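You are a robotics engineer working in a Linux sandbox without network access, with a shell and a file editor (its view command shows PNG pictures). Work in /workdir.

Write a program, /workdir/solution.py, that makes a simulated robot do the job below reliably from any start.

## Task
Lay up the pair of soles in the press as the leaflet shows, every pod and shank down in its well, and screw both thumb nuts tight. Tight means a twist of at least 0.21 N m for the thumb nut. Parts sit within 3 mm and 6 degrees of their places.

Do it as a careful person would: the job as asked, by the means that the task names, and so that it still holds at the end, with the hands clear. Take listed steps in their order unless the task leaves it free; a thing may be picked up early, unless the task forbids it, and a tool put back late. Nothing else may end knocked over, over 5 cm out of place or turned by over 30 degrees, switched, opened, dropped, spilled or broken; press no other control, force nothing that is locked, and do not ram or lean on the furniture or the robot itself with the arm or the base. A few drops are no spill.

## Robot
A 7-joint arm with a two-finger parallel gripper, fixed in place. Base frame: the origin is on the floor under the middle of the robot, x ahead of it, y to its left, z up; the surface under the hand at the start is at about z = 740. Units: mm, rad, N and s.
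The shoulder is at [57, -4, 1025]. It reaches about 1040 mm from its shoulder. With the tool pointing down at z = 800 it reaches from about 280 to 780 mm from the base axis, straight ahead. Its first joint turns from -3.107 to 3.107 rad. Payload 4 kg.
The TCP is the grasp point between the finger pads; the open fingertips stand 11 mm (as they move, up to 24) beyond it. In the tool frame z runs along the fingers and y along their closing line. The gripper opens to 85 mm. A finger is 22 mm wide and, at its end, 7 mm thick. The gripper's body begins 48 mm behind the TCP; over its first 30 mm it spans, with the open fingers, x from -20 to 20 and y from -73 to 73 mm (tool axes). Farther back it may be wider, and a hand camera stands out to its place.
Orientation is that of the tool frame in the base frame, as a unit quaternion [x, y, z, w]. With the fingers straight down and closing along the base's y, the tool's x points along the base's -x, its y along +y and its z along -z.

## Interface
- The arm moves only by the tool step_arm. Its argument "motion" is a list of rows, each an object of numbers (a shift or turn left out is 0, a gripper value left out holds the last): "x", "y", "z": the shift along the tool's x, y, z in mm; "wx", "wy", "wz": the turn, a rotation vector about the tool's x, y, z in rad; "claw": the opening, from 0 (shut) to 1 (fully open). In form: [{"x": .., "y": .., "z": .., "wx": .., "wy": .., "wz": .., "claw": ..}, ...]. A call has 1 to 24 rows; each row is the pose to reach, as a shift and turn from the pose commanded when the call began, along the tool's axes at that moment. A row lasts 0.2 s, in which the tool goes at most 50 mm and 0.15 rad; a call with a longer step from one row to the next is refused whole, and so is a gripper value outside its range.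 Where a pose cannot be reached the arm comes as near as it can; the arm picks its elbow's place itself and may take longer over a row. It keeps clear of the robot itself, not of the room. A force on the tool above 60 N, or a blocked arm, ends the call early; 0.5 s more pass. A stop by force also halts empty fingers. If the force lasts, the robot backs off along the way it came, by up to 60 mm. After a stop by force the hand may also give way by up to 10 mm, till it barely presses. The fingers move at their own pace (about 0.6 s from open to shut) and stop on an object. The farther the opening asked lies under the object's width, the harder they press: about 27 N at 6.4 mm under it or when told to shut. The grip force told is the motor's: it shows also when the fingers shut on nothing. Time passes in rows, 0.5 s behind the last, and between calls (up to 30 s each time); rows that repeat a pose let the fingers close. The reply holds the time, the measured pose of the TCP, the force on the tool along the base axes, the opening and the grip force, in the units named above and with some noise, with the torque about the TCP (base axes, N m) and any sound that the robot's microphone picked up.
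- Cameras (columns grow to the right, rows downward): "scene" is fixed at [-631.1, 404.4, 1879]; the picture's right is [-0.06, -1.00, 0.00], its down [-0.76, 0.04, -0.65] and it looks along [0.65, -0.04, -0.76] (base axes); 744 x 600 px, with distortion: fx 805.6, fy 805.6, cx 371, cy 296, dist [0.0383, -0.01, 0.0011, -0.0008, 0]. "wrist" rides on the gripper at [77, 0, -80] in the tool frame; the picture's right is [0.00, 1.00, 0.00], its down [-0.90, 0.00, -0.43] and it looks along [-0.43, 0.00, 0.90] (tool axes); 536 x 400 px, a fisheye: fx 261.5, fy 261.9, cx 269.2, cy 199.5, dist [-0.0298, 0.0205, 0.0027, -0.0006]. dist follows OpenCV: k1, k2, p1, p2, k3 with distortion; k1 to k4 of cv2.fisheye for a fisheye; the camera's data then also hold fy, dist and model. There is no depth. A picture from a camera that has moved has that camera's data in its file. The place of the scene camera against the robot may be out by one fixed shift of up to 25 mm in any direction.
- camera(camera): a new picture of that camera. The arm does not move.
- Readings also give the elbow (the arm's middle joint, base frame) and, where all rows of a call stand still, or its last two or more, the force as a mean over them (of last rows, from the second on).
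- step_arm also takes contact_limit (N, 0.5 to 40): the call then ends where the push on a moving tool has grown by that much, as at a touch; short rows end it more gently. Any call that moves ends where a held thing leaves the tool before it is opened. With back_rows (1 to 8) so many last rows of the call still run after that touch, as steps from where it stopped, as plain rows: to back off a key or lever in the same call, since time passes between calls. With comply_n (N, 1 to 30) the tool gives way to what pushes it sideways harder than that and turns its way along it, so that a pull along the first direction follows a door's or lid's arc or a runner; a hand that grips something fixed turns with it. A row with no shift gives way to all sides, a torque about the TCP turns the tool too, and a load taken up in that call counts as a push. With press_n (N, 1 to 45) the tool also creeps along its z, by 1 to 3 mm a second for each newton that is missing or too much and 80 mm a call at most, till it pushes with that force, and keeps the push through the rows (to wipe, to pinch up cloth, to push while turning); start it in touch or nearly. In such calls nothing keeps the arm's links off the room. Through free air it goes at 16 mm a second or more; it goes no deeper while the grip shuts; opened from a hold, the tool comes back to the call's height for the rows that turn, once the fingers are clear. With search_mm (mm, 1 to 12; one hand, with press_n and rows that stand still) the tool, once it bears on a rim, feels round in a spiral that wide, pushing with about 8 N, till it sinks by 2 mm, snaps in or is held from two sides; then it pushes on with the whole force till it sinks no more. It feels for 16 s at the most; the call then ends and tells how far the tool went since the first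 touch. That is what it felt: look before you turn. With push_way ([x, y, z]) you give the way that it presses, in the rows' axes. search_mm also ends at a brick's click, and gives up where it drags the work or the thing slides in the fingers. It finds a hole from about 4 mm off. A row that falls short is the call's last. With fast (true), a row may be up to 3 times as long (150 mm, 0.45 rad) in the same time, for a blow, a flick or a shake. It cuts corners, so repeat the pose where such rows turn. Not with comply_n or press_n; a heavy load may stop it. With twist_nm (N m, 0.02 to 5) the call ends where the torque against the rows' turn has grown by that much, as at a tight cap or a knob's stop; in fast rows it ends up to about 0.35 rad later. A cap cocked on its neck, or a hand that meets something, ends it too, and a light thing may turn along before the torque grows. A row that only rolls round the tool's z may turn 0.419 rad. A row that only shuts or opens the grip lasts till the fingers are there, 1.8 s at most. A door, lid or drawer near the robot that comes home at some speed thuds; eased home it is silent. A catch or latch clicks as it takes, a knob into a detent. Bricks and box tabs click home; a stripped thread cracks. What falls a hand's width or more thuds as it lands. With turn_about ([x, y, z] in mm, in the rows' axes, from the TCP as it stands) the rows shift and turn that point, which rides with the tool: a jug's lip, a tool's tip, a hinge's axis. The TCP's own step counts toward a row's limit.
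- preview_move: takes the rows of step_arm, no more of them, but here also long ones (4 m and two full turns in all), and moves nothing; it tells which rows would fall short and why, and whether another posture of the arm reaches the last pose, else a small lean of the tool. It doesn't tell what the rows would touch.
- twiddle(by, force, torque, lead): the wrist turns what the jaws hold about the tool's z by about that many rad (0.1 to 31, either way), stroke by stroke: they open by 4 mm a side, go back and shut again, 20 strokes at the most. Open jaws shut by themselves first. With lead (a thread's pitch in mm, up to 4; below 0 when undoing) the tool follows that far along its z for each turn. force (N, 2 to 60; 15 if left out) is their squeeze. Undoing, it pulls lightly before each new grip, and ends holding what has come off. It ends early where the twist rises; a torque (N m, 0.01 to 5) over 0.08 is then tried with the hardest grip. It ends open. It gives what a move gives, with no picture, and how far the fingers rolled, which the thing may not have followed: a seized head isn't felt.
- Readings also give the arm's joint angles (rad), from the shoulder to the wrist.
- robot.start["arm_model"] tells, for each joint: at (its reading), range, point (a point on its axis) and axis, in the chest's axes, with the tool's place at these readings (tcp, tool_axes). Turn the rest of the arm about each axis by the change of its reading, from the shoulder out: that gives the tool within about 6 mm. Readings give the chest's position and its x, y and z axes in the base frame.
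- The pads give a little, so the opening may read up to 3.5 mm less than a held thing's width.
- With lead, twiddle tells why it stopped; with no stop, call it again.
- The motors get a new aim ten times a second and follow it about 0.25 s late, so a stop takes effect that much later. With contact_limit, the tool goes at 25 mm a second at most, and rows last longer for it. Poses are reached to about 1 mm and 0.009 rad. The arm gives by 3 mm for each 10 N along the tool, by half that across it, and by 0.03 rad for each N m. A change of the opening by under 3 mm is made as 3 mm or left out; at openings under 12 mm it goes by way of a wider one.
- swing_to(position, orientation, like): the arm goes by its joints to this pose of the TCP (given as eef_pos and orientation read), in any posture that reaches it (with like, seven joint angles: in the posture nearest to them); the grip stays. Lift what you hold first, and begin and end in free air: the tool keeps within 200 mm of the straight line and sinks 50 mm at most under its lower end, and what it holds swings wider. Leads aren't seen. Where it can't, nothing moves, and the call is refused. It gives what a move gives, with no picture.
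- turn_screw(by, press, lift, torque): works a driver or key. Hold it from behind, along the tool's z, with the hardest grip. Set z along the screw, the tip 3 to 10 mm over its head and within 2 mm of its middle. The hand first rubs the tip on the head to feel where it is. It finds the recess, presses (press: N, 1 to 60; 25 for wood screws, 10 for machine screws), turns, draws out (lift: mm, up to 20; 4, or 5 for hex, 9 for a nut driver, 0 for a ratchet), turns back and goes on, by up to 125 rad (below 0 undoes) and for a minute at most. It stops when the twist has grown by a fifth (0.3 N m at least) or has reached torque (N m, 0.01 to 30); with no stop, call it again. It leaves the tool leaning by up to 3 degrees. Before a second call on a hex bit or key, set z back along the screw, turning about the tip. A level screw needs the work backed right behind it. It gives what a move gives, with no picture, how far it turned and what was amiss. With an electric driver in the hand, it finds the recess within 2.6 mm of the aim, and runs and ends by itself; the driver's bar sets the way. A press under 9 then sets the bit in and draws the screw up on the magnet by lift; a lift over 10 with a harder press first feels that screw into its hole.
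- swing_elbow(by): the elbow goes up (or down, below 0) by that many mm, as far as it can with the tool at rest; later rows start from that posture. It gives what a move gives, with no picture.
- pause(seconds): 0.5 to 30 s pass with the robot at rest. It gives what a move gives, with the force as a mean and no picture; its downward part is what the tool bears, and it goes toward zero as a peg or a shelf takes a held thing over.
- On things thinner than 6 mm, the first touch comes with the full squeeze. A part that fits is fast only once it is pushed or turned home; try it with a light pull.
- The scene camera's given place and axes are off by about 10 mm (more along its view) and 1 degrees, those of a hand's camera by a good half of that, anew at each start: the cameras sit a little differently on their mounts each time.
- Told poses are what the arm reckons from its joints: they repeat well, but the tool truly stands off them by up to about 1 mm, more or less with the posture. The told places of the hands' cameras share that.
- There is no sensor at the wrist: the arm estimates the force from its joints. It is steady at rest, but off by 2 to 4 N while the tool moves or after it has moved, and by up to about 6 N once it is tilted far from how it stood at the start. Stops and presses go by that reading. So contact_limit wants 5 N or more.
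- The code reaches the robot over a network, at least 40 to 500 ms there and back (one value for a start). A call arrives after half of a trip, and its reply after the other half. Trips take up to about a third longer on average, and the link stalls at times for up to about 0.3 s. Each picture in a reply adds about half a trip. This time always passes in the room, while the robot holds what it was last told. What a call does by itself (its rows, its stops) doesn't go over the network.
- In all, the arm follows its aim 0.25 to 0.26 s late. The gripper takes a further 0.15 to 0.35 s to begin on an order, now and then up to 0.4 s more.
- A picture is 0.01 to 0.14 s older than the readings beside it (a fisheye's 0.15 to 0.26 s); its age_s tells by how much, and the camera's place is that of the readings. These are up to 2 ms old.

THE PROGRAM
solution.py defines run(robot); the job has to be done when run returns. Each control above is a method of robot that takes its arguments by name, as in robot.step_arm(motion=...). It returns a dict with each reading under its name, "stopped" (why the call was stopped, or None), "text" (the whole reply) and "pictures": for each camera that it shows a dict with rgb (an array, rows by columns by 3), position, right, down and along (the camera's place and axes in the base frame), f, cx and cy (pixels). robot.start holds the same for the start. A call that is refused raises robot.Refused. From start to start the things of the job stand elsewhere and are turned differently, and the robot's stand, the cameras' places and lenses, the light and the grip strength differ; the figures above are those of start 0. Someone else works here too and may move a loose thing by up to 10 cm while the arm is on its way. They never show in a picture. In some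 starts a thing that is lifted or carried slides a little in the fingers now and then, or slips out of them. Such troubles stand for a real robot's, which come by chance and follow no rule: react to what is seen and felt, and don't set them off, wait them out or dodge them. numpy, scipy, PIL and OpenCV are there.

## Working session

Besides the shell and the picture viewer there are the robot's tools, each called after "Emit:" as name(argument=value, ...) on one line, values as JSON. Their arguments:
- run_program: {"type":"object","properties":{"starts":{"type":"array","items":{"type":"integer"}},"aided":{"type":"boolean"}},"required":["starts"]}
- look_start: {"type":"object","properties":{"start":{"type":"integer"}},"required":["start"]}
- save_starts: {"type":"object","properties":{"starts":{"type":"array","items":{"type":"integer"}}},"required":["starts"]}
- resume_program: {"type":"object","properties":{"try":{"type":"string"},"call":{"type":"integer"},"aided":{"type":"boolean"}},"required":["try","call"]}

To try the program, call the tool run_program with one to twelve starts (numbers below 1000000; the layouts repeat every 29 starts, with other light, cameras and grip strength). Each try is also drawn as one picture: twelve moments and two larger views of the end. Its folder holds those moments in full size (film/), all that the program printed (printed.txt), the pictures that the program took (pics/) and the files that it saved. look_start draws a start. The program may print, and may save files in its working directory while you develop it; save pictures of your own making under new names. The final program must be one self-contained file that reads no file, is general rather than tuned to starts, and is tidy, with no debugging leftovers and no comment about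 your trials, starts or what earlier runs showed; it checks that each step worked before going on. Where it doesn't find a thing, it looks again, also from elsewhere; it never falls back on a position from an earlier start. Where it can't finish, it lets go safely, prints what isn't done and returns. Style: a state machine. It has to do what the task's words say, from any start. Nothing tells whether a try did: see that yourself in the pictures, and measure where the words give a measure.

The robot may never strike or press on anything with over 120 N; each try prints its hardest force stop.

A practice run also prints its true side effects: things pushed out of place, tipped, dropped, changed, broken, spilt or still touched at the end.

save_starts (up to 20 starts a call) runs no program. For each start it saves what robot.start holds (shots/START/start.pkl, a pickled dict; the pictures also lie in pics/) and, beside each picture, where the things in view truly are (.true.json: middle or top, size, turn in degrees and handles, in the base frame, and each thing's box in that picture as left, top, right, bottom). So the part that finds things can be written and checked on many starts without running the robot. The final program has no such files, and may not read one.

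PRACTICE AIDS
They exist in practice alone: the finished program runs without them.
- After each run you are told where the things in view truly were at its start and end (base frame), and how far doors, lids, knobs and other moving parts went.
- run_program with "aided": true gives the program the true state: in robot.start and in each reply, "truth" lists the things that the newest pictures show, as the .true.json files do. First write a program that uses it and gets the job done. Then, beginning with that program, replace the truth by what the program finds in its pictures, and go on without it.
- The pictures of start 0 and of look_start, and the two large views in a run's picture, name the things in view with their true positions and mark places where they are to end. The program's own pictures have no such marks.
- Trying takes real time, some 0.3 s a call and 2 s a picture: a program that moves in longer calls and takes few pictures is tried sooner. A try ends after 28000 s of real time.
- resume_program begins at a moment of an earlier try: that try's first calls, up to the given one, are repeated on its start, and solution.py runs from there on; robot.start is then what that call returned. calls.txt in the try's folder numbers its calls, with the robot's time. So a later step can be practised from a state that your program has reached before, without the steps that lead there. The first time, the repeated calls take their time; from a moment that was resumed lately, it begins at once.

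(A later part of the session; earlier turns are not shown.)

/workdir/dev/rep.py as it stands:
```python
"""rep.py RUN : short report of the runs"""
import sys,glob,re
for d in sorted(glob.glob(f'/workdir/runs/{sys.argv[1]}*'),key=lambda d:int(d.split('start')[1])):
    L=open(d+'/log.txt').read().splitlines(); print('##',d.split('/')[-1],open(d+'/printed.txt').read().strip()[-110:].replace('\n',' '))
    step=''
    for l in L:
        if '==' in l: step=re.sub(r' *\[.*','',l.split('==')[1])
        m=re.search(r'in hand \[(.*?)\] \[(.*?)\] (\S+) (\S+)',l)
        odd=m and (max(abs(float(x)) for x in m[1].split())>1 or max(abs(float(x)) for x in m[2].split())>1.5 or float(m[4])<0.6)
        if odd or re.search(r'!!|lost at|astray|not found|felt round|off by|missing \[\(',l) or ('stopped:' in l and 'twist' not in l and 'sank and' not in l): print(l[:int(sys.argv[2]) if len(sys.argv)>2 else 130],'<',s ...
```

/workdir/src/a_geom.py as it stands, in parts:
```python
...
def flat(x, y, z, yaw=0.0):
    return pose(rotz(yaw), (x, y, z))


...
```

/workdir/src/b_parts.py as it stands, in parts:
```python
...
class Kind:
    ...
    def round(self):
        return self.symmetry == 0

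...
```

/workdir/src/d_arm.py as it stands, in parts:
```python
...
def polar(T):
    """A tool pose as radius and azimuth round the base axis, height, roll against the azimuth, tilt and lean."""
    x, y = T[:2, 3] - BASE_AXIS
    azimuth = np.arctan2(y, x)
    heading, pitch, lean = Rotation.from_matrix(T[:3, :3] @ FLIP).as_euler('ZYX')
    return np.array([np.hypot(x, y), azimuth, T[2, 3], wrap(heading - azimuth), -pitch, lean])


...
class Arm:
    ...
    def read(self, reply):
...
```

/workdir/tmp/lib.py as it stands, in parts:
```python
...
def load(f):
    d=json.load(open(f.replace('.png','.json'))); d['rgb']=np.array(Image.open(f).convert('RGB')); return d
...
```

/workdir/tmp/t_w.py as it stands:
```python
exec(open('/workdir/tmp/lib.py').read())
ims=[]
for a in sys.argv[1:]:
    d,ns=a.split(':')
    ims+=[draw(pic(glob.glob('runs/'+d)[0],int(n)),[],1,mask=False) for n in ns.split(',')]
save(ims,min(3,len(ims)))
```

Emit:
run_program(starts=[30,36,37,38,39,40,41,43,44,45,47,48])

```text
start 30: the program ran to its end; ended at 1230 s after 403 calls; force stops 0; side effects: none; picture: runs/028_start30/film.png
truly, at the start (base frame, mm): left outsole middle [293.0, 564.0, 744.0], turned -43.0 degrees; left midsole middle [660.0, 202.0, 748.0], turned -46.0 degrees; left press board middle [69.0, 756.0, 752.0], turned -162.0 degrees; yellow heel pod middle [117.0, 460.0, 745.0], turned -50.0 degrees; red ball pod middle [123.0, 390.0, 745.0], turned 39.0 degrees; green small pod middle [58.0, 482.0, 745.0], turned 93.0 degrees; green small pod middle [5.0, 518.0, 745.0], turned 111.0 degrees; white arch shank middle [85.0, 522.0, 745.0], turned 47.0 degrees; right outsole middle [581.0, 286.0, 744.0], turned -54.0 degrees; right midsole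 middle [214.0, 637.0, 748.0], turned -44.0 degrees; right press board middle [755.0, 52.0, 752.0], turned -148.0 degrees; yellow heel pod middle [476.0, 132.0, 745.0], turned 126.0 degrees; red ball pod middle [597.0, 62.0, 745.0], turned 142.0 degrees; green small pod middle [694.0, -76.0, 745.0], turned 93.0 degrees; green small pod middle [533.0, 49.0, 745.0], turned -110.0 degrees; white arch shank middle [598.0, -38.0, 745.0], turned -51.0 degrees
truly, at the end (base frame, mm): left outsole middle [392.0, 463.0, 756.0], turned -45.0 degrees; left midsole middle [392.0, 462.0, 768.0], turned -45.0 degrees; left press board middle [392.0, 462.0, 789.0], turned -45.0 degrees; right outsole middle [469.0, 385.0, 756.0], turned -45.0 degrees; right midsole middle [469.0, 385.0, 768.0], turned -45.0 degrees; right press board middle [470.0, 385.0, 789.0], turned -45.0 degrees; red clamp bar middle [426.0, 418.0, 807.0], turned 135.0 degrees; thumb nut middle [341.0, 502.0, 819.0], turned 107.0 degrees; thumb nut middle [509.0, 334.0, 819.0], turned 86.0 degrees; leaflet middle [636.0, 607.0, 873.0], turned -48.0 degrees
Done: the soles are laid up and both nuts are tight.

start 36: the program ran to its end; ended at 1149 s after 402 calls; force stops 0; side effects: none; picture: runs/028_start36/film.png
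truly, at the start (base frame, mm): left outsole middle [610.0, 301.0, 744.0], turned -88.0 degrees; left midsole middle [652.0, -211.0, 748.0], turned -90.0 degrees; left press board middle [669.0, 580.0, 752.0], turned 133.0 degrees; yellow heel pod middle [502.0, 500.0, 745.0], turned -72.0 degrees; red ball pod middle [422.0, 600.0, 745.0], turned 84.0 degrees; green small pod middle [417.0, 440.0, 745.0], turned 135.0 degrees; green small pod middle [395.0, 533.0, 745.0], turned 33.0 degrees; white arch shank middle [464.0, 410.0, 745.0], turned 175.0 degrees; right outsole middle [643.0, -115.0, 744.0], turned -89.0 degrees; right midsole middle [615.0, 410.0, 748.0], turned -87.0 degrees; right press board middle [569.0, -323.0, 752.0], turned -89.0 degrees; yellow heel pod middle [468.0, -151.0, 745.0], turned -18.0 degrees; red ball pod middle [406.0, -220.0, 745.0], turned -12.0 degrees; green small pod middle [492.0, -205.0, 745.0], turned 60.0 degrees; green small pod middle [420.0, -87.0, 745.0], turned 178.0 degrees; white arch shank middle [653.0, -422.0, 745.0], turned -39.0 degrees
truly, at the end (base frame, mm): left outsole middle [605.0, 149.0, 756.0], turned -90.0 degrees; left midsole middle [605.0, 150.0, 768.0], turned -90.0 degrees; left press board middle [605.0, 150.0, 789.0], turned -90.0 degrees; right outsole middle [604.0, 40.0, 756.0], turned -90.0 degrees; right midsole middle [605.0, 40.0, 768.0], turned -90.0 degrees; right press board middle [604.0, 40.0, 789.0], turned -90.0 degrees; red clamp bar middle [597.0, 95.0, 807.0], turned 90.0 degrees; thumb nut middle [596.0, -24.0, 819.0], turned 146.0 degrees; thumb nut middle [596.0, 214.0, 819.0], turned 18.0 degrees; leaflet middle [912.0, 110.0, 873.0], turned -86.0 degrees
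Done: the soles are laid up and both nuts are tight.

start 37: the program ran to its end; ended at 1244 s after 421 calls; force stops 0; side effects: none; picture: runs/028_start37/film.png
truly, at the start (base frame, mm): left outsole middle [288.0, 563.0, 744.0], turned -43.0 degrees; left midsole middle [675.0, 202.0, 748.0], turned -44.0 degrees; left press board middle [54.0, 708.0, 752.0], turned 92.0 degrees; yellow heel pod middle [85.0, 539.0, 745.0], turned -54.0 degrees; red ball pod middle [149.0, 419.0, 745.0], turned 173.0 degrees; green small pod middle [100.0, 439.0, 745.0], turned -38.0 degrees; green small pod middle [188.0, 455.0, 745.0], turned 162.0 degrees; white arch shank middle [-15.0, 570.0, 745.0], turned -140.0 degrees; right outsole middle [540.0, 251.0, 744.0], turned -58.0 degrees; right midsole middle [325.0, 828.0, 748.0], turned -108.0 degrees; right press board middle [742.0, 117.0, 752.0], turned -46.0 degrees; yellow heel pod middle [546.0, 71.0, 745.0], turned -150.0 degrees; red ball pod middle [844.0, 29.0, 745.0], turned 120.0 degrees; green small pod middle [710.0, -27.0, 745.0], turned -48.0 degrees; green small pod middle [416.0, 121.0, 745.0], turned 103.0 degrees; white arch shank middle [761.0, 17.0, 745.0], turned 91.0 degrees
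truly, at the end (base frame, mm): left outsole middle [391.0, 463.0, 756.0], turned -45.0 degrees; left midsole middle [391.0, 463.0, 768.0], turned -45.0 degrees; left press board middle [392.0, 464.0, 789.0], turned -45.0 degrees; right outsole middle [470.0, 385.0, 756.0], turned -45.0 degrees; right midsole middle [469.0, 385.0, 768.0], turned -45.0 degrees; right press board middle [470.0, 385.0, 789.0], turned -45.0 degrees; red clamp bar middle [424.0, 418.0, 807.0], turned -45.0 degrees; thumb nut middle [341.0, 502.0, 819.0], turned 90.0 degrees; thumb nut middle [509.0, 334.0, 819.0], turned -53.0 degrees; leaflet middle [696.0, 504.0, 873.0], turned -44.0 degrees
Done: the soles are laid up and both nuts are tight.

start 38: the program ran to its end; ended at 682 s after 380 calls; force stops 0; side effects: none; picture: runs/028_start38/film.png
truly, at the start (base frame, mm): left outsole middle [388.0, 615.0, 744.0], turned 139.0 degrees; left midsole middle [720.0, 217.0, 748.0], turned -43.0 degrees; left press board middle [154.0, 790.0, 752.0], turned -161.0 degrees; yellow heel pod middle [168.0, 564.0, 745.0], turned -78.0 degrees; red ball pod middle [277.0, 506.0, 745.0], turned 19.0 degrees; green small pod middle [102.0, 639.0, 745.0], turned -92.0 degrees; green small pod middle [211.0, 462.0, 745.0], turned -82.0 degrees; white arch shank middle [82.0, 543.0, 745.0], turned 62.0 degrees; right outsole middle [655.0, 294.0, 744.0], turned -43.0 degrees; right midsole middle [306.0, 687.0, 748.0], turned -40.0 degrees; right press board middle [957.0, 209.0, 752.0], turned 103.0 degrees; yellow heel pod middle [508.0, 94.0, 745.0], turned -158.0 degrees; red ball pod middle [770.0, -29.0, 745.0], turned -47.0 degrees; green small pod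 middle [479.0, 250.0, 745.0], turned 43.0 degrees; green small pod middle [658.0, 47.0, 745.0], turned -79.0 degrees; white arch shank middle [730.0, 33.0, 745.0], turned -113.0 degrees
truly, at the end (base frame, mm): left outsole middle [463.0, 463.0, 756.0], turned -45.0 degrees; left midsole middle [463.0, 463.0, 768.0], turned -45.0 degrees; left press board middle [154.0, 790.0, 752.0], turned -161.0 degrees; yellow heel pod middle [412.0, 412.0, 772.0], turned -151.0 degrees; red ball pod middle [509.0, 486.0, 772.0], turned -24.0 degrees; green small pod middle [100.0, 651.0, 745.0], turned 176.0 degrees; green small pod middle [480.0, 507.0, 772.0], turned -156.0 degrees; white arch shank middle [451.0, 459.0, 772.0], turned -45.0 degrees; right outsole middle [540.0, 386.0, 756.0], turned -45.0 degrees; right midsole middle [541.0, 385.0, 768.0], turned -45.0 degrees; right press board middle [957.0, 209.0, 752.0], turned 103.0 degrees; yellow heel pod middle [491.0, 332.0, 772.0], turned -169.0 degrees; red ball pod middle [564.0, 431.0, 772.0], turned 19.0 degrees; green small pod middle [585.0, 403.0, 772.0], turned 41.0 degrees; green small pod middle [658.0, 47.0, 745.0], turned -79.0 degrees; white arch shank middle [537.0, 372.0, 772.0], turned -45.0 degrees
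Stopped, as the part lies badly in the fingers. Not done: green small pod (left), green small pod (right), press board (left), press board (right), bar, thumb nut (left), thumb nut (right), tightening the nuts.

start 39: the program ran to its end; ended at 1102 s after 385 calls; force stops 0; side effects: none; picture: runs/028_start39/film.png
truly, at the start (base frame, mm): left outsole middle [560.0, 251.0, 744.0], turned -88.0 degrees; left midsole middle [576.0, -276.0, 748.0], turned -92.0 degrees; left press board middle [380.0, 548.0, 752.0], turned 167.0 degrees; yellow heel pod middle [346.0, 264.0, 745.0], turned -61.0 degrees; red ball pod middle [508.0, 536.0, 745.0], turned -49.0 degrees; green small pod middle [346.0, 404.0, 745.0], turned 173.0 degrees; green small pod middle [343.0, 358.0, 745.0], turned 19.0 degrees; white arch shank middle [432.0, 367.0, 745.0], turned 18.0 degrees; right outsole middle [560.0, -161.0, 744.0], turned -92.0 degrees; right midsole middle [606.0, 399.0, 748.0], turned -85.0 degrees; right press board middle [637.0, -434.0, 752.0], turned 55.0 degrees; yellow heel pod middle [348.0, -178.0, 745.0], turned -12.0 degrees; red ball pod middle [406.0, -201.0, 745.0], turned -145.0 degrees; green small pod middle [425.0, -352.0, 745.0], turned -147.0 degrees; green small pod middle [408.0, -499.0, 745.0], turned -130.0 degrees; white arch shank middle [411.0, -298.0, 745.0], turned -103.0 degrees
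truly, at the end (base frame, mm): left outsole middle [554.0, 100.0, 756.0], turned -90.0 degrees; left midsole middle [554.0, 101.0, 768.0], turned -90.0 degrees; left press board middle [555.0, 100.0, 789.0], turned -90.0 degrees; right outsole middle [554.0, -9.0, 756.0], turned -90.0 degrees; right midsole middle [554.0, -10.0, 768.0], turned -90.0 degrees; right press board middle [555.0, -10.0, 789.0], turned -90.0 degrees; red clamp bar middle [546.0, 46.0, 807.0], turned -90.0 degrees; thumb nut middle [546.0, 164.0, 819.0], turned -154.0 degrees; thumb nut middle [546.0, -74.0, 819.0], turned 114.0 degrees; leaflet middle [807.0, 48.0, 873.0], turned -83.0 degrees
Done: the soles are laid up and both nuts are tight.

start 40: the program ran to its end; ended at 1309 s after 449 calls; force stops 0; side effects: none; picture: runs/028_start40/film.png
truly, at the start (base frame, mm): left outsole middle [608.0, 345.0, 744.0], turned -95.0 degrees; left midsole middle [615.0, -237.0, 748.0], turned -91.0 degrees; left press board middle [622.0, 629.0, 752.0], turned 143.0 degrees; yellow heel pod middle [458.0, 436.0, 745.0], turned -117.0 degrees; red ball pod middle [389.0, 494.0, 745.0], turned -66.0 degrees; green small pod middle [381.0, 660.0, 745.0], turned -28.0 degrees; green small pod middle [478.0, 599.0, 745.0], turned 130.0 degrees; white arch shank middle [473.0, 540.0, 745.0], turned -88.0 degrees; right outsole middle [616.0, -95.0, 744.0], turned -116.0 degrees; right midsole middle [610.0, 464.0, 748.0], turned -89.0 degrees; right press board middle [668.0, -363.0, 752.0], turned -86.0 degrees; yellow heel pod middle [449.0, -53.0, 745.0], turned 64.0 degrees; red ball pod middle [500.0, -314.0, 745.0], turned -24.0 degrees; green small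 pod middle [375.0, -239.0, 745.0], turned 14.0 degrees; green small pod middle [378.0, 97.0, 745.0], turned 175.0 degrees; white arch shank middle [461.0, -216.0, 745.0], turned 140.0 degrees
truly, at the end (base frame, mm): left outsole middle [605.0, 201.0, 756.0], turned -90.0 degrees; left midsole middle [605.0, 201.0, 768.0], turned -90.0 degrees; left press board middle [605.0, 200.0, 789.0], turned -90.0 degrees; right outsole middle [605.0, 91.0, 756.0], turned -90.0 degrees; right midsole middle [605.0, 91.0, 768.0], turned -90.0 degrees; right press board middle [605.0, 89.0, 789.0], turned -90.0 degrees; red clamp bar middle [596.0, 145.0, 807.0], turned -90.0 degrees; thumb nut middle [596.0, 264.0, 819.0], turned -159.0 degrees; thumb nut middle [596.0, 26.0, 819.0], turned 41.0 degrees; leaflet middle [893.0, 138.0, 873.0], turned -85.0 degrees
Done: the soles are laid up and both nuts are tight.

start 41: the program ran to its end; ended at 1251 s after 396 calls; force stops 0; side effects: none; picture: runs/028_start41/film.png
truly, at the start (base frame, mm): left outsole middle [610.0, 257.0, 744.0], turned -96.0 degrees; left midsole middle [706.0, -268.0, 748.0], turned -87.0 degrees; left press board middle [728.0, 535.0, 752.0], turned -3.0 degrees; yellow heel pod middle [424.0, 146.0, 745.0], turned 46.0 degrees; red ball pod middle [506.0, 491.0, 745.0], turned 84.0 degrees; green small pod middle [388.0, 265.0, 745.0], turned 57.0 degrees; green small pod middle [393.0, 212.0, 745.0], turned -15.0 degrees; white arch shank middle [396.0, 521.0, 745.0], turned 22.0 degrees; right outsole middle [650.0, -162.0, 744.0], turned -89.0 degrees; right midsole middle [610.0, 364.0, 748.0], turned -89.0 degrees; right press board middle [657.0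, -457.0, 752.0], turned -166.0 degrees; yellow heel pod middle [417.0, -277.0, 745.0], turned -22.0 degrees; red ball pod middle [400.0, -469.0, 745.0], turned 8.0 degrees; green small pod middle [365.0, -298.0, 745.0], turned -161.0 degrees; green small pod middle [488.0, -154.0, 745.0], turned -3.0 degrees; white arch shank middle [412.0, -383.0, 745.0], turned 10.0 degrees
truly, at the end (base frame, mm): left outsole middle [604.0, 100.0, 756.0], turned -90.0 degrees; left midsole middle [604.0, 100.0, 768.0], turned -90.0 degrees; left press board middle [604.0, 100.0, 789.0], turned -90.0 degrees; right outsole middle [604.0, -10.0, 756.0], turned -89.0 degrees; right midsole middle [603.0, -10.0, 768.0], turned -90.0 degrees; right press board middle [605.0, -11.0, 789.0], turned -90.0 degrees; red clamp bar middle [595.0, 45.0, 807.0], turned 90.0 degrees; thumb nut middle [596.0, 164.0, 819.0], turned -129.0 degrees; thumb nut middle [596.0, -74.0, 819.0], turned -1.0 degrees; leaflet middle [865.0, 119.0, 873.0], turned -88.0 degrees
Done: the soles are laid up and both nuts are tight.

start 43: the program ran to its end; ended at 1153 s after 403 calls; force stops 0; side effects: none; picture: runs/028_start43/film.png
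truly, at the start (base frame, mm): left outsole middle [621.0, 246.0, 744.0], turned -90.0 degrees; left midsole middle [714.0, -269.0, 748.0], turned -88.0 degrees; left press board middle [708.0, 560.0, 752.0], turned -86.0 degrees; yellow heel pod middle [481.0, 463.0, 745.0], turned 104.0 degrees; red ball pod middle [463.0, 519.0, 745.0], turned -60.0 degrees; green small pod middle [465.0, 363.0, 745.0], turned 16.0 degrees; green small pod middle [422.0, 282.0, 745.0], turned -95.0 degrees; white arch shank middle [551.0, 461.0, 745.0], turned -61.0 degrees; right outsole middle [682.0, -168.0, 744.0], turned -88.0 degrees; right midsole middle [644.0, 376.0, 748.0], turned -91.0 degrees; right press board middle [765.0, -458.0, 752.0], turned 65.0 degrees; yellow heel pod middle [493.0, -104.0, 745.0], turned 98.0 degrees; red ball pod middle [423.0, -141.0, 745.0], turned -8.0 degrees; green small pod middle [522.0, -225.0, 745.0], turned 36.0 degrees; green small pod middle [458.0, -420.0, 745.0], turned 23.0 degrees; white arch shank middle [459.0, -218.0, 745.0], turned -127.0 degrees
truly, at the end (base frame, mm): left outsole middle [655.0, 100.0, 756.0], turned -90.0 degrees; left midsole middle [655.0, 100.0, 768.0], turned -91.0 degrees; left press board middle [655.0, 100.0, 789.0], turned -90.0 degrees; right outsole middle [654.0, -10.0, 756.0], turned -90.0 degrees; right midsole middle [655.0, -10.0, 768.0], turned -90.0 degrees; right press board middle [654.0, -10.0, 789.0], turned -90.0 degrees; red clamp bar middle [646.0, 45.0, 807.0], turned -90.0 degrees; thumb nut middle [646.0, 164.0, 819.0], turned 116.0 degrees; thumb nut middle [646.0, -74.0, 819.0], turned -86.0 degrees; leaflet middle [952.0, 135.0, 873.0], turned -86.0 degrees
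Done: the soles are laid up and both nuts are tight.

start 44: the program ran to its end; ended at 1266 s after 412 calls; force stops 0; side effects: none; picture: runs/028_start44/film.png
truly, at the start (base frame, mm): left outsole middle [235.0, 513.0, 744.0], turned -38.0 degrees; left midsole middle [623.0, 166.0, 748.0], turned -45.0 degrees; left press board middle [46.0, 738.0, 752.0], turned -134.0 degrees; yellow heel pod middle [22.0, 645.0, 745.0], turned -35.0 degrees; red ball pod middle [133.0, 387.0, 745.0], turned -151.0 degrees; green small pod middle [-52.0, 611.0, 745.0], turned 63.0 degrees; green small pod middle [-89.0, 579.0, 745.0], turned -110.0 degrees; white arch shank middle [15.0, 437.0, 745.0], turned 41.0 degrees; right outsole middle [567.0, 253.0, 744.0], turned -42.0 degrees; right midsole middle [116.0, 552.0, 748.0], turned -45.0 degrees; right press board middle [779.0, 62.0, 752.0], turned 22.0 degrees; yellow heel pod middle [402.0, 109.0, 745.0], turned 89.0 degrees; red ball pod middle [256.0, 333.0, 745.0], turned -128.0 degrees; green small pod middle [416.0, 185.0, 745.0], turned 10.0 degrees; green small pod middle [580.0, -100.0, 745.0], turned -158.0 degrees; white arch shank middle [569.0, -7.0, 745.0], turned 162.0 degrees
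truly, at the end (base frame, mm): left outsole middle [355.0, 427.0, 756.0], turned -45.0 degrees; left midsole middle [355.0, 427.0, 768.0], turned -45.0 degrees; left press board middle [356.0, 428.0, 789.0], turned -45.0 degrees; right outsole middle [434.0, 349.0, 756.0], turned -44.0 degrees; right midsole middle [433.0, 350.0, 768.0], turned -45.0 degrees; right press board middle [434.0, 350.0, 789.0], turned -45.0 degrees; red clamp bar middle [389.0, 383.0, 807.0], turned -45.0 degrees; thumb nut middle [305.0, 467.0, 819.0], turned -80.0 degrees; thumb nut middle [474.0, 299.0, 819.0], turned 167.0 degrees; leaflet middle [585.0, 599.0, 873.0], turned -55.0 degrees
Done: the soles are laid up and both nuts are tight.

start 45: the program ran to its end; ended at 1167 s after 407 calls; force stops 0; side effects: none; picture: runs/028_start45/film.png
truly, at the start (base frame, mm): left outsole middle [610.0, 201.0, 744.0], turned -88.0 degrees; left midsole middle [605.0, -323.0, 748.0], turned -92.0 degrees; left press board middle [673.0, 469.0, 752.0], turned -61.0 degrees; yellow heel pod middle [513.0, 298.0, 745.0], turned 5.0 degrees; red ball pod middle [488.0, 532.0, 745.0], turned 49.0 degrees; green small pod middle [460.0, 410.0, 745.0], turned 171.0 degrees; green small pod middle [436.0, 347.0, 745.0], turned -142.0 degrees; white arch shank middle [426.0, 285.0, 745.0], turned -30.0 degrees; right outsole middle [605.0, -214.0, 744.0], turned -94.0 degrees; right midsole middle [771.0, 305.0, 748.0], turned 86.0 degrees; right press board middle [746.0, -483.0, 752.0], turned -123.0 degrees; yellow heel pod middle [450.0, -283.0, 745.0], turned 71.0 degrees; red ball pod middle [464.0, -434.0, 745.0], turned -64.0 degrees; green small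 pod middle [414.0, -177.0, 745.0], turned 92.0 degrees; green small pod middle [371.0, -292.0, 745.0], turned -127.0 degrees; white arch shank middle [505.0, -501.0, 745.0], turned -179.0 degrees
truly, at the end (base frame, mm): left outsole middle [604.0, 50.0, 756.0], turned -91.0 degrees; left midsole middle [605.0, 51.0, 768.0], turned -90.0 degrees; left press board middle [605.0, 51.0, 789.0], turned -90.0 degrees; right outsole middle [605.0, -59.0, 756.0], turned -90.0 degrees; right midsole middle [605.0, -60.0, 768.0], turned -90.0 degrees; right press board middle [605.0, -60.0, 789.0], turned -90.0 degrees; red clamp bar middle [595.0, -4.0, 807.0], turned 90.0 degrees; thumb nut middle [596.0, 114.0, 819.0], turned -161.0 degrees; thumb nut middle [596.0, -124.0, 819.0], turned 108.0 degrees; leaflet middle [887.0, -31.0, 873.0], turned -87.0 degrees
Done: the soles are laid up and both nuts are tight.

start 47: the program ran to its end; ended at 1221 s after 423 calls; force stops 0; side effects: none; picture: runs/028_start47/film.png
truly, at the start (base frame, mm): left outsole middle [587.0, 356.0, 744.0], turned -84.0 degrees; left midsole middle [595.0, -180.0, 748.0], turned -93.0 degrees; left press board middle [560.0, 572.0, 752.0], turned -89.0 degrees; yellow heel pod middle [570.0, 716.0, 745.0], turned -139.0 degrees; red ball pod middle [328.0, 601.0, 745.0], turned -107.0 degrees; green small pod middle [492.0, 652.0, 745.0], turned -47.0 degrees; green small pod middle [429.0, 657.0, 745.0], turned 46.0 degrees; white arch shank middle [375.0, 531.0, 745.0], turned -110.0 degrees; right outsole middle [587.0, -56.0, 744.0], turned -101.0 degrees; right midsole middle [575.0, 476.0, 748.0], turned -90.0 degrees; right press board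 middle [560.0, -282.0, 752.0], turned -91.0 degrees; yellow heel pod middle [410.0, -314.0, 745.0], turned 142.0 degrees; red ball pod middle [587.0, -401.0, 745.0], turned 123.0 degrees; green small pod middle [416.0, 15.0, 745.0], turned -102.0 degrees; green small pod middle [436.0, -396.0, 745.0], turned 104.0 degrees; white arch shank middle [371.0, -99.0, 745.0], turned 48.0 degrees
truly, at the end (base frame, mm): left outsole middle [554.0, 199.0, 756.0], turned -90.0 degrees; left midsole middle [554.0, 200.0, 768.0], turned -90.0 degrees; left press board middle [554.0, 199.0, 789.0], turned -90.0 degrees; right outsole middle [554.0, 90.0, 756.0], turned -89.0 degrees; right midsole middle [554.0, 90.0, 768.0], turned -90.0 degrees; right press board middle [554.0, 90.0, 789.0], turned -90.0 degrees; red clamp bar middle [546.0, 144.0, 807.0], turned -90.0 degrees; thumb nut middle [546.0, 264.0, 819.0], turned 15.0 degrees; thumb nut middle [546.0, 26.0, 819.0], turned 65.0 degrees; leaflet middle [865.0, 68.0, 873.0], turned -89.0 degrees
Done: the soles are laid up and both nuts are tight.

start 48: the program ran to its end; ended at 1093 s after 387 calls; force stops 0; side effects: none; picture: runs/028_start48/film.png
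truly, at the start (base frame, mm): left outsole middle [560.0, 257.0, 744.0], turned -89.0 degrees; left midsole middle [560.0, -274.0, 748.0], turned -91.0 degrees; left press board middle [699.0, 540.0, 752.0], turned 123.0 degrees; yellow heel pod middle [346.0, 282.0, 745.0], turned -84.0 degrees; red ball pod middle [453.0, 545.0, 745.0], turned -55.0 degrees; green small pod middle [422.0, 214.0, 745.0], turned -111.0 degrees; green small pod middle [403.0, 284.0, 745.0], turned -145.0 degrees; white arch shank middle [397.0, 439.0, 745.0], turned 0.0 degrees; right outsole middle [547.0, -165.0, 744.0], turned -97.0 degrees; right midsole middle [557.0, 384.0, 748.0], turned -88.0 degrees; right press board middle [511.0, -453.0, 752.0], turned 47.0 degrees; yellow heel pod middle [339.0, -184.0, 745.0], turned -83.0 degrees; red ball pod middle [350.0, -273.0, 745.0], turned -165.0 degrees; green small pod middle [336.0, -376.0, 745.0], turned 140.0 degrees; green small pod middle [416.0, -279.0, 745.0], turned 127.0 degrees; white arch shank middle [404.0, -193.0, 745.0], turned -6.0 degrees
truly, at the end (base frame, mm): left outsole middle [554.0, 101.0, 756.0], turned -90.0 degrees; left midsole middle [554.0, 101.0, 768.0], turned -90.0 degrees; left press board middle [555.0, 101.0, 789.0], turned -90.0 degrees; right outsole middle [554.0, -9.0, 756.0], turned -90.0 degrees; right midsole middle [554.0, -9.0, 768.0], turned -90.0 degrees; right press board middle [555.0, -9.0, 789.0], turned -90.0 degrees; red clamp bar middle [547.0, 45.0, 807.0], turned -90.0 degrees; thumb nut middle [546.0, 164.0, 819.0], turned -155.0 degrees; thumb nut middle [546.0, -74.0, 819.0], turned -104.0 degrees; leaflet middle [819.0, -34.0, 873.0], turned -83.0 degrees
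Done: the soles are laid up and both nuts are tight.
```

```bash
cd /workdir && python dev/rep.py 028 150; grep -n "" runs/028_start38/log.txt | tail -62 | head -34 | cut -c1-170
```

```text
## 028_start30 Done: the soles are laid up and both nuts are tight.
 20    stopped: stopped in row 16: the held thing left the tool; the commanded pose is now the measured one force [0.3 0.1 0.5] z 824.6 <  outsole (right)
 20    off by [-110.34   16.64  -19.63   -0.01   -0.      0.03]  <  outsole (right)
 20    stopped: stopped in row 16: the held thing left the tool; the commanded pose is now the measured one force [0.3 0.1 0.5] z 824.6 <  outsole (right)
 20 !! setback in carry stopped in row 16: the held thing left the tool; the commanded pose is now the measured one <  outsole (right)
 20    lost at [-112.6  -67.7   47.6   -0.2    0.1   -1.5] 45.2 <  outsole (right)
 23    astray at ([-150.7, -96.3, -1.5, 0.0, 0.0, -25.7], 0.92) ([-150.7, -96.3, -1.6, 0.0, 0.0, -25.7], 0.91) <  outsole (right)
 26    in hand [-0.81 -0.41 -1.53] [-0.04  0.73  0.2 ] 0.76 1. <  outsole (right)
 35    in hand [-2.   -0.23 -2.05] [-0.1   3.04 -0.23] 0.87 0.99 <  midsole (left)
 85    in hand [ 1.02 -0.43 -0.02] [ 0.    0.49 -0.  ] 0.86 0.58 <  green small pod (left)
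## 028_start36 Done: the soles are laid up and both nuts are tight.
 89    in hand [ 1.17 -0.05  0.  ] [0.   0.57 0.  ] 0.85 0.52 <  green small pod (right)
## 028_start37 Done: the soles are laid up and both nuts are tight.
 31    in hand [-0.   -4.43  0.02] [ 0.75 -0.12 -3.61] 0.33 0.96 <  midsole (right)
113    in hand [-0.22  0.06 -0.61] [-0.01 -2.55 -0.17] 0.82 0.99 <  bar
113    felt round [ 0.57  0.59 -0.99 -0.06 -3.2  -0.82] <  bar
118    felt round [-0.68 -0.13  6.89 -0.25 -0.93  0.8 ] <  thumb nut (left)
123    felt round [ 0.01 -0.1   7.27 -0.24  0.09 -0.16] <  thumb nut (right)
## 028_start38 ight), press board (left), press board (right), bar, thumb nut (left), thumb nut (right), tightening the nuts.
 35    in hand [-2.19  0.39 -1.4 ] [-0.01  4.72  0.62] 0.78 0.87 <  midsole (right)
 60    in hand [ 0.45  0.36 -0.13] [-0.01 -1.64 -0.  ] 0.85 0.87 <  red ball pod (left)
 64    stopped: stopped in row 10: the held thing left the tool; the commanded pose is now the measured one force [ 1.1 -1.5 -2.3] z 793.0 <  red ball pod (right)
 64    off by [ 0.69 -0.01 -0.1  -0.    0.    0.  ]  <  red ball pod (right)
 64    stopped: stopped in row 10: the held thing left the tool; the commanded pose is now the measured one force [ 1.1 -1.5 -2.3] z 793.0 <  red ball pod (right)
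 64 !! setback in set_down stopped in row 10: the held thing left the tool; the commanded pose is now the measured one <  red ball pod (right)
 64    lost at [-141.1 -458.6   13.2   -0.    -0.2  -45. ] 18.4 <  red ball pod (right)
 87 !! setback in carry the part lies badly in the fingers <  green small pod (left)
 91 !! setback in carry the part lies badly in the fingers <  green small pod (left)
 95 !! setback in carry the part lies badly in the fingers <  green small pod (left)
 99 !! setback in carry the part lies badly in the fingers <  green small pod (left)
103 !! setback in carry the part lies badly in the fingers <  green small pod (left)
107 !! setback in carry the part lies badly in the fingers <  green small pod (left)
111 !! setback in carry the part lies badly in the fingers <  green small pod (left)
115 !! setback in carry the part lies badly in the fingers <  green small pod (left)
119 !! setback in carry the part lies badly in the fingers <  green small pod (left)
## 028_start39 Done: the soles are laid up and both nuts are tight.
 81    in hand [ 1.1  -0.54 -0.02] [0.01 0.59 0.  ] 0.85 0.61 <  green small pod (right)
102    felt round [ 0.01  1.05 -0.02 -0.02 -0.11  0.17] <  bar
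107    felt round [-0.63 -0.36  7.29 -0.19 -0.54 -1.46] <  thumb nut (left)
## 028_start40 Done: the soles are laid up and both nuts are tight.
 21    in hand [-2.    1.08 -2.3 ] [0.07 2.8  1.92] 0.78 0.97 <  outsole (right)
 75    stopped: stopped in row 15: the held thing left the tool; the commanded pose is now the measured one force [ 0.  -0.3 -0.3] z 786.4 <  green small pod (left)
 75    off by [  6.02 -12.01   7.4    0.05   0.    -0.27]  <  green small pod (left)
 75    stopped: stopped in row 15: the held thing left the tool; the commanded pose is now the measured one force [ 0.  -0.3 -0.3] z 786.4 <  green small pod (left)
 75 !! setback in set_down stopped in row 15: the held thing left the tool; the commanded pose is now the measured one <  green small pod (left)
 75    lost at [-146.9  419.1    6.8    0.3   -0.2   15.6] 13.6 <  green small pod (left)
 83    stopped: stopped in row 20: the held thing left the tool; the commanded pose is now the measured one force [ 0.5 -1.3  1.2] z 814.2 <  green small pod (left)
 83    off by [ -1.8  -52.14   6.79   0.     0.    -0.1 ]  <  green small pod (left)
 83    stopped: stopped in row 20: the held thing left the tool; the commanded pose is now the measured one force [ 0.5 -1.3  1.2] z 814.2 <  green small pod (left)
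 83 !! setback in carry stopped in row 20: the held thing left the tool; the commanded pose is now the measured one <  green small pod (left)
 83    lost at [68.6 99.3 34.1  0.1 -0.2 20.3] 13.6 <  green small pod (left)
 86    astray at ([51.3, 172.4, -12.0, 0.0, 0.0, 0.0], 1.0) ([51.3, 172.4, -12.0, 0.0, 0.0, -0.3], 1.0) <  green small pod (left)
112    stopped: stopped in row 6: the held thing left the tool; the commanded pose is now the measured one force [ 0.9 -1.9  2.6] z 791.2 <  press board (right)
112    off by [ 8.37 27.82 10.77 -0.    0.   -0.  ]  <  press board (right)
112    stopped: stopped in row 6: the held thing left the tool; the commanded pose is now the measured one force [ 0.9 -1.9  2.6] z 791.2 <  press board (right)
112 !! setback in set_down stopped in row 6: the held thing left the tool; the commanded pose is now the measured one <  press board (right)
112    lost at [  58.  -496.2    3.8   -0.1   -0.1    4.5] 26.5 <  press board (right)
121    in hand [ 0.06  0.16 -3.29] [-0.34  0.34 -0.04] 0.57 0.93 <  press board (right)
131    felt round [-0.4  -0.56  7.64  0.08  0.07 -0.17] <  thumb nut (left)
136    felt round [-0.47 -0.16  7.7   0.15 -1.31 -0.06] <  thumb nut (right)
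## 028_start41 Done: the soles are laid up and both nuts are tight.
 70 !! setback in pick the fingers did not shut on the part as planned <  green small pod (right)
 75    in hand [ 1.32  0.79 -0.  ] [-0.02 -0.4   0.  ] 0.83 0.95 <  green small pod (right)
 85    in hand [1.12 0.2  0.01] [-0.    0.26 -0.  ] 0.85 0.52 <  green small pod (right)
## 028_start43 Done: the soles are laid up and both nuts are tight.
 26    in hand [-1.28 -0.57 -0.94] [-0.08  1.84 -0.82] 0.85 0.98 <  midsole (left)
 48    in hand [ 0.07 -0.01 -0.02] [ 0.   -1.76 -0.  ] 0.89 0.96 <  yellow heel pod (left)
 84    in hand [0.15 0.01 0.02] [-0.    0.09  0.  ] 0.85 0.57 <  green small pod (right)
108    felt round [-1.11  0.43 -0.13 -0.21 -0.17  0.28] <  bar
113    felt round [-1.98 -0.74  6.5   0.11 -0.55  0.1 ] <  thumb nut (left)
## 028_start44 Done: the soles are laid up and both nuts are tight.
 21    in hand [-1.68  1.93 -0.3 ] [0.03 3.54 2.39] 0.58 0.91 <  outsole (right)
 36    in hand [ 1.82  0.17 -0.15] [ 0.   -1.84 -0.05] 0.72 1. <  shank (left)
 56    in hand [ 1.18  0.14 -0.18] [-0.01 -1.02 -0.  ] 0.85 0.9 <  red ball pod (left)
 59 !! setback in pick the fingers did not shut on the part as planned <  red ball pod (left)
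 84    in hand [ 0.07  0.07 -0.01] [-0.01 -0.37  0.  ] 0.85 0.57 <  green small pod (left)
 89    in hand [ 0.01 -0.06 -0.02] [ 0.01 -0.83  0.  ] 0.85 0.57 <  green small pod (right)
118    felt round [-0.78 -0.73  6.85 -0.26 -0.4  -0.05] <  thumb nut (left)
## 028_start45 Done: the soles are laid up and both nuts are tight.
 81    in hand [ 0.81 -0.91  0.01] [0.01 0.26 0.  ] 0.85 0.57 <  green small pod (left)
110    felt round [-0.66 -2.52  0.08  0.49  0.53 -0.06] <  bar
115    felt round [-1.19 -0.52  7.52  0.03 -0.43  0.09] <  thumb nut (left)
## 028_start47 Done: the soles are laid up and both nuts are tight.
 21    in hand [-2.33  1.54 -0.85] [-0.04  1.8   2.72] 0.78 0.96 <  outsole (right)
 55    in hand [ 1.69  0.   -0.16] [ 0.   -1.45 -0.  ] 0.88 0.96 <  yellow heel pod (right)
 92    stopped: stopped in row 20: the held thing left the tool; the commanded pose is now the measured one force [-1.4  1.   1.2] z 803.0 <  green small pod (right)
 92    off by [  16.41 -119.5    19.83   -0.     -0.     -0.17]  <  green small pod (right)
 92    stopped: stopped in row 20: the held thing left the tool; the commanded pose is now the measured one force [-1.4  1.   1.2] z 803.0 <  green small pod (right)
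 92 !! setback in carry stopped in row 20: the held thing left the tool; the commanded pose is now the measured one <  green small pod (right)
 92    lost at [ 47.9 154.5  23.1  -0.1   0.   31.4] 13.5 <  green small pod (right)
117    in hand [ 0.3   0.04 -0.16] [-0.   -2.02 -0.14] 0.55 1. <  bar
## 028_start48 Done: the soles are laid up and both nuts are tight.
 21    in hand [-4.02  2.17 -2.19] [-0.15  3.19  3.69] 0.8 0.97 <  outsole (right)
 31    in hand [-1.99  0.76 -2.2 ] [0.05 3.71 1.24] 0.85 0.99 <  midsole (right)
 44 !! setback in pick the part is not under the hand <  yellow heel pod (left)
 84    in hand [ 1.28 -0.32 -0.04] [0.01 0.39 0.  ] 0.86 0.54 <  green small pod (right)
108    felt round [-0.29 -0.86  6.41 -0.5  -1.15 -0.7 ] <  thumb nut (left)
113    felt round [-0.6  -0.55  7.13 -0.14  0.09  0.05] <  thumb nut (right)
121: 86    confirm [-130.5  434.1  -12.     0.     0.   -44.9] ([-130.9, 434.0, -12.0, 0.0, 0.0, -44.9], 1.0)
122: 87    shut 20.8 37.8 moved [-0.01 -0.87  0.  ] 0.85 0.96 [-0.26 -0.78] J [ 1.08 -0.11]
123: 87    goal cost inf 0.
124: 87 !! setback in carry the part lies badly in the fingers
125: 87    set down at [-125.5  443.6  -12.     0.     0.   -44.9]
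126: 88    in hand [-0.01  0.   -0.01] [-0.   -0.62 -0.  ] 0.85 0.96
127: 88 == green small pod (left) [-125.5  443.6  -12.     0.     0.   -44.9] r 651.23
128: 90    confirm [-124.6  444.6  -12.     0.     0.   -44.9] ([-124.6, 444.2, -12.0, 0.0, 0.0, -44.9], 1.0)
129: 91    shut 20.8 37.5 moved [ 0.32 -0.98  0.  ] 0.85 1. [-0.38 -0.45] J [ 1.13 -0.11]
130: 91    goal cost inf 0.
131: 91 !! setback in carry the part lies badly in the fingers
132: 91    set down at [-125.5  443.6  -12.     0.     0.   -44.9]
133: 92    in hand [ 0.01 -0.06 -0.06] [-0.   -0.77 -0.  ] 0.85 1.
134: 92 == green small pod (left) [-125.5  443.6  -12.     0.     0.   -44.9] r 651.23
135: 94    confirm [-124.4  444.1  -12.     0.     0.   -44.9] ([-124.5, 443.8, -12.0, 0.0, 0.0, -44.9], 1.0)
136: 95    shut 20.8 37.9 moved [-0.12 -1.28  0.  ] 0.85 1. [-0.1  -0.83] J [ 1.13 -0.12]
137: 95    goal cost inf 0.
138: 95 !! setback in carry the part lies badly in the fingers
139: 95    set down at [-125.5  443.6  -12.     0.     0.   -44.9]
140: 96    in hand [-0.01  0.02 -0.03] [-0.   -0.61 -0.  ] 0.85 1.
141: 96 == green small pod (left) [-125.5  443.6  -12.     0.     0.   -44.9] r 651.23
142: 98    confirm [-124.2  443.7  -12.     0.     0.   -44.9] ([-125.1, 443.8, -12.0, 0.0, 0.0, -44.9], 1.0)
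143: 99    shut 20.8 38.2 moved [ 0.56 -0.87  0.  ] 0.85 0.96 [-0.19 -1.96] J [ 1.13 -0.12]
144: 99    goal cost inf 0.
145: 99 !! setback in carry the part lies badly in the fingers
146: 99    set down at [-125.5  443.6  -12.     0.     0.   -44.9]
147:100    in hand [-0.02  0.01 -0.01] [ 0.   -0.52  0.  ] 0.85 1.
148:100 == green small pod (left) [-125.5  443.6  -12.     0.     0.   -44.9] r 651.23
149:102    confirm [-124.2  444.5  -12.     0.     0.   -44.9] ([-124.0, 444.3, -12.0, 0.0, 0.0, -44.9], 1.0)
150:103    shut 20.8 37.9 moved [-0.12 -0.39  0.  ] 0.85 0.96 [-0.27 -1.  ] J [ 1.14 -0.14]
151:103    goal cost inf 0.
152:103 !! setback in carry the part lies badly in the fingers
153:103    set down at [-125.5  443.6  -12.     0.     0.   -44.9]
154:104    in hand [ 0.04  0.03 -0.03] [-0.01 -0.69 -0.  ] 0.85 0.96
```

```bash
cd /workdir && grep -B4 -A6 "did not shut" runs/028_start41/log.txt runs/028_start44/log.txt | cut -d/ -f3- | cut -c1-160; python - <<'E'
exec(open('/workdir/tmp/lib.py').read())
R={}
for f in glob.glob('runs/02[1-8]*/calib.npz'):
    n=int(f.split('start')[1].split('/')[0])%29; P=np.load(f)['press']
    R[n]=(round(max(polar(P@flat(82.9,s*48.1,0))[0] for s in (1,-1))),round(min(polar(P@flat(-73,s*56,0))[0] for s in (1,-1))))
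print(sorted(R.items()))
E
python tmp/t_w.py 028_start41:69,70,71 028_start44:58,59,60
```

```text
log.txt- 66    tamp -0.14
log.txt- 67 == green small pod (right) [-115.2 -199.3  -12.     0.     0.     0.1] r 455.18
log.txt- 69    confirm [-115.3 -198.7  -12.     0.     0.     0.1] ([-115.3, -199.1, -12.0, 0.0, 0.0, 0.1], 1.0)
log.txt- 70    shut 20.4 24.9 moved [-1.   -0.22  0.  ] 0.82 0.38 [0.8  1.16] J [ 0.6 -0.1]
log.txt: 70 !! setback in pick the fingers did not shut on the part as planned
log.txt- 71 == green small pod (right) [-115.3 -199.1  -12.     0.     0.     0.1] r 454.96
log.txt- 73    confirm [-115.4 -199.8  -12.     0.     0.     0.1] ([-115.8, -199.7, -12.0, 0.0, 0.0, 0.1], 1.0)
log.txt- 74    shut 20.4 25.9 moved [-1.44 -1.49  0.  ] 0.8 0.45 [0.32 0.99] J [ 0.6 -0.1]
log.txt- 74    goal cost 0.25 45.
log.txt- 75    in hand [ 1.32  0.79 -0.  ] [-0.02 -0.4   0.  ] 0.83 0.95
log.txt- 75    midsole [  0.1 -54.4  -0.1] [  0.1 -54.5  -0.2] 0.66 0.86
--
log.txt- 56    in hand [ 1.18  0.14 -0.18] [-0.01 -1.02 -0.  ] 0.85 0.9
log.txt- 56 == red ball pod (left) [-147.4  163.4  -12.     0.     0.   -44.8] r 416.2
log.txt- 58    confirm [-147.6  163.8  -12.     0.     0.   -44.8] ([-147.8, 163.8, -12.0, 0.0, 0.0, -44.8], 0.95)
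log.txt- 59    shut 25.5 21.5 moved [-1.62 -0.22  0.  ] 0.85 0.27 [-0.05  1.76] J [ 0.69 -1.24]
log.txt: 59 !! setback in pick the fingers did not shut on the part as planned
log.txt- 60 == red ball pod (left) [-147.8  163.8  -12.     0.     0.   -44.8] r 416.13
log.txt- 62    confirm [-148.   163.7  -12.     0.     0.   -44.8] ([-147.9, 163.4, -12.0, 0.0, 0.0, -44.8], 0.94)
log.txt- 63    shut 25.5 21.3 moved [-0.43 -0.43  0.  ] 0.83 0.77 [0.9  2.61] J [ 0.69 -1.25]
log.txt- 63    goal cost 0.2 -30.
log.txt- 64    in hand [ 0.56  0.14 -0.06] [-0.01 -0.86  0.  ] 0.83 0.82
log.txt- 64    midsole [-1.6 55.8 -0.4] [-1.2 55.1 -0.1] 0.56 0.8
[(0, (650, 489)), (1, (650, 489)), (2, (647, 491)), (3, (629, 474)), (4, (609, 431)), (5, (609, 431)), (6, (534, 371)), (7, (644, 473)), (8, (651, 489)), (9, (697, 540)), (10, (586, 422)), (11, (656, 479)), (12, (633, 471)), (13, (655, 478)), (14, (684, 521)), (15, (600, 438)), (16, (629, 473)), (17, (601, 439)), (18, (609, 431)), (19, (584, 421)), (22, (535, 371)), (25, (544, 371)), (27, (692, 523))]
```

View /workdir/tmp/a.png

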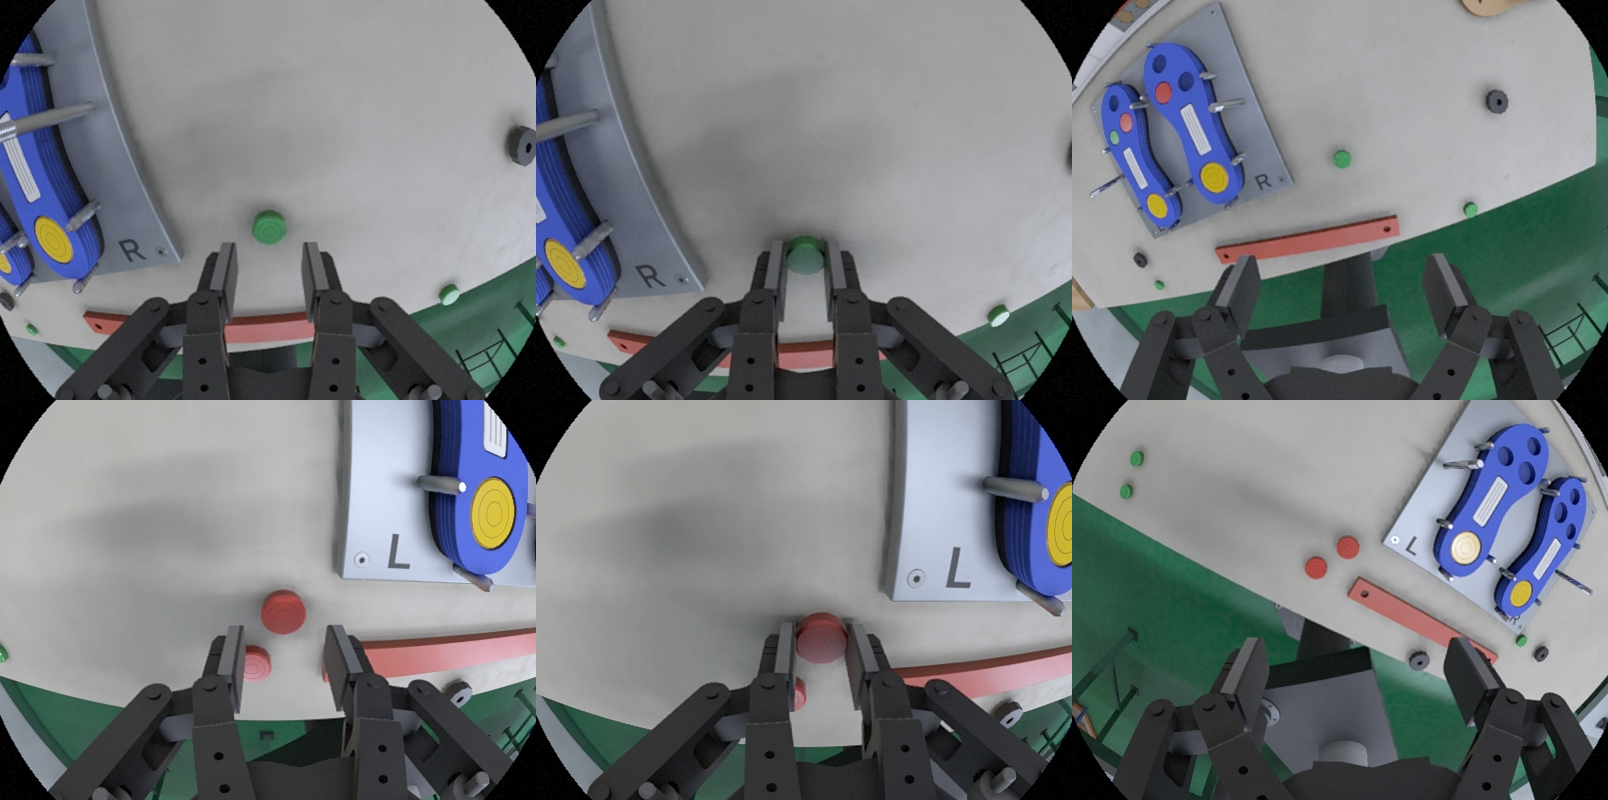

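```bash
cd /workdir && for s in 37 39 43 45 30 44; do echo "# $s"; sed -n '/== bar/,/== thumb/p' runs/028_start$s/log.txt | grep -v "stopped\|==\|confirm" | cut -c1-130; done; grep -h "seat" runs/028*/log.txt | awk '{print $3}' | sort -n | awk '{printf "%d ",$1}' | tr ' ' '\n' | uniq -c | tr '\n' ';'
```

```text
# 37
111    shut 28.1 42.5 moved [ 0.34 -0.4  -0.06] 0.82 1. [ 0.18 -0.58] J [0.61 0.62]
111    goal cost 0.44 0.
112    in hand [ 0.17 -0.   -0.03] [ 0.    0.01 -0.02] 0.82 1.
112    seat 4.53 [-0.04  0.    4.53 -0.02 -0.39 -0.03] [-1.3 -0.3 -0.4]
113    in hand [-0.22  0.06 -0.61] [-0.01 -2.55 -0.17] 0.82 0.99
113    seat 3.61 [-0.4  -0.39  3.61  0.1   0.96  0.17] [-0.6  0.2  2.6]
113    felt round [ 0.57  0.59 -0.99 -0.06 -3.2  -0.82]
114    lies [ 0.89  0.4   0.   -0.5 ] 1. 0.86
# 39
100    shut 27.9 37.3 moved [-0.04 -0.13  0.  ] 0.53 0.98 [-0.04 -1.35] J [0.48 0.6 ]
100    goal cost 0.43 0.
101    in hand [-0.16  0.   -0.02] [-0.   -0.08 -0.01] 0.53 0.98
101    seat 10.78 [ 0.35  0.34 10.78  0.14  0.15 -0.07] [-1.1 -1.9 -0.7]
102    in hand [-0.   -0.01 -0.02] [-0.   -0.09  0.  ] 0.53 0.98
102    seat 10.89 [-0.19 -0.11 10.89  0.06  0.14 -0.07] [-1.1 -0.1 -1.7]
102    felt round [ 0.01  1.05 -0.02 -0.02 -0.11  0.17]
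103    lies [0.35 0.47 0.   0.25] 1. 0.88
# 43
106    shut 28.1 25.6 moved [-1.16 -0.68 -0.26] 0.65 1. [ 0.77 -0.11] J [0.74 0.58]
106    goal cost 0.44 0.
107    in hand [ 0.08  0.   -0.04] [ 0.   -0.1  -0.01] 0.64 1.
107    seat 10.3 [-0.23 -0.28 10.3   0.03 -0.18 -0.13] [2.6 1.3 1.6]
108    in hand [0.08 0.   0.  ] [0.   0.09 0.01] 0.65 1.
108    seat 10.41 [-0.05  0.52 10.41  0.03 -0.09 -0.13] [0.7 1.3 1.6]
108    felt round [-1.11  0.43 -0.13 -0.21 -0.17  0.28]
109    lies [ 0.04 -0.33  0.    0.33] 1. 0.85
# 45
108    shut 27.9 27.7 moved [-0.48 -0.72 -0.31] 0.6 0.93 [ 0.39 -0.82] J [0.44 1.05]
108    goal cost 0.45 180.
109    in hand [ 0.33 -0.01 -0.04] [-0.   -0.27 -0.02] 0.61 1.
109    seat 10.14 [ 0.57 -0.29 10.14  0.09 -0.31 -0.08] [-1.5  0.7  0. ]
110    in hand [-0.03 -0.   -0.04] [-0.   -0.05  0.02] 0.61 0.98
110    seat 10.14 [ 0.   -0.76 10.14  0.17 -0.28 -0.06] [-2.5  1.3  0.1]
110    felt round [-0.66 -2.52  0.08  0.49  0.53 -0.06]
111    lies [-0.1  -1.99  0.   -0.09] 1. 0.91
# 30
108    shut 28.1 19.6 moved [-0.58 -0.48  0.11] 0.75 1. [-0.41 -1.34] J [ 0.41 -1.31]
108    goal cost 0.44 180.
109    in hand [0.19 0.05 0.03] [0.   0.07 0.09] 0.75 1.
109    seat 0.29 [ 0.09  0.86  0.29 -0.07  0.09 -0.01] [-1.4 -0.4  2.7]
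110    lies [ 1.06  0.49  0.   -0.05] 1. 0.9
# 44
112    shut 27.9 21.3 moved [-0.99  0.27 -0.05] 0.47 0.98 [ 0.29 -0.2 ] J [0.48 0.53]
112    goal cost 0.43 0.
113    in hand [ 0.28  0.03 -0.03] [ 0.    0.03 -0.02] 0.47 1.
113    seat -0.32 [ 0.29 -0.23 -0.32 -0.01 -0.1   0.14] [-1.8 -1.3  2.3]
114    lies [0.78 0.59 0.   0.11] 1. 0.88
     75 0;      2 1;      1 3;      3 4;     31 5;     58 6;     39 7;      2 8;      4 9;      6 10;      7 16;      2 17;      1 18;
```

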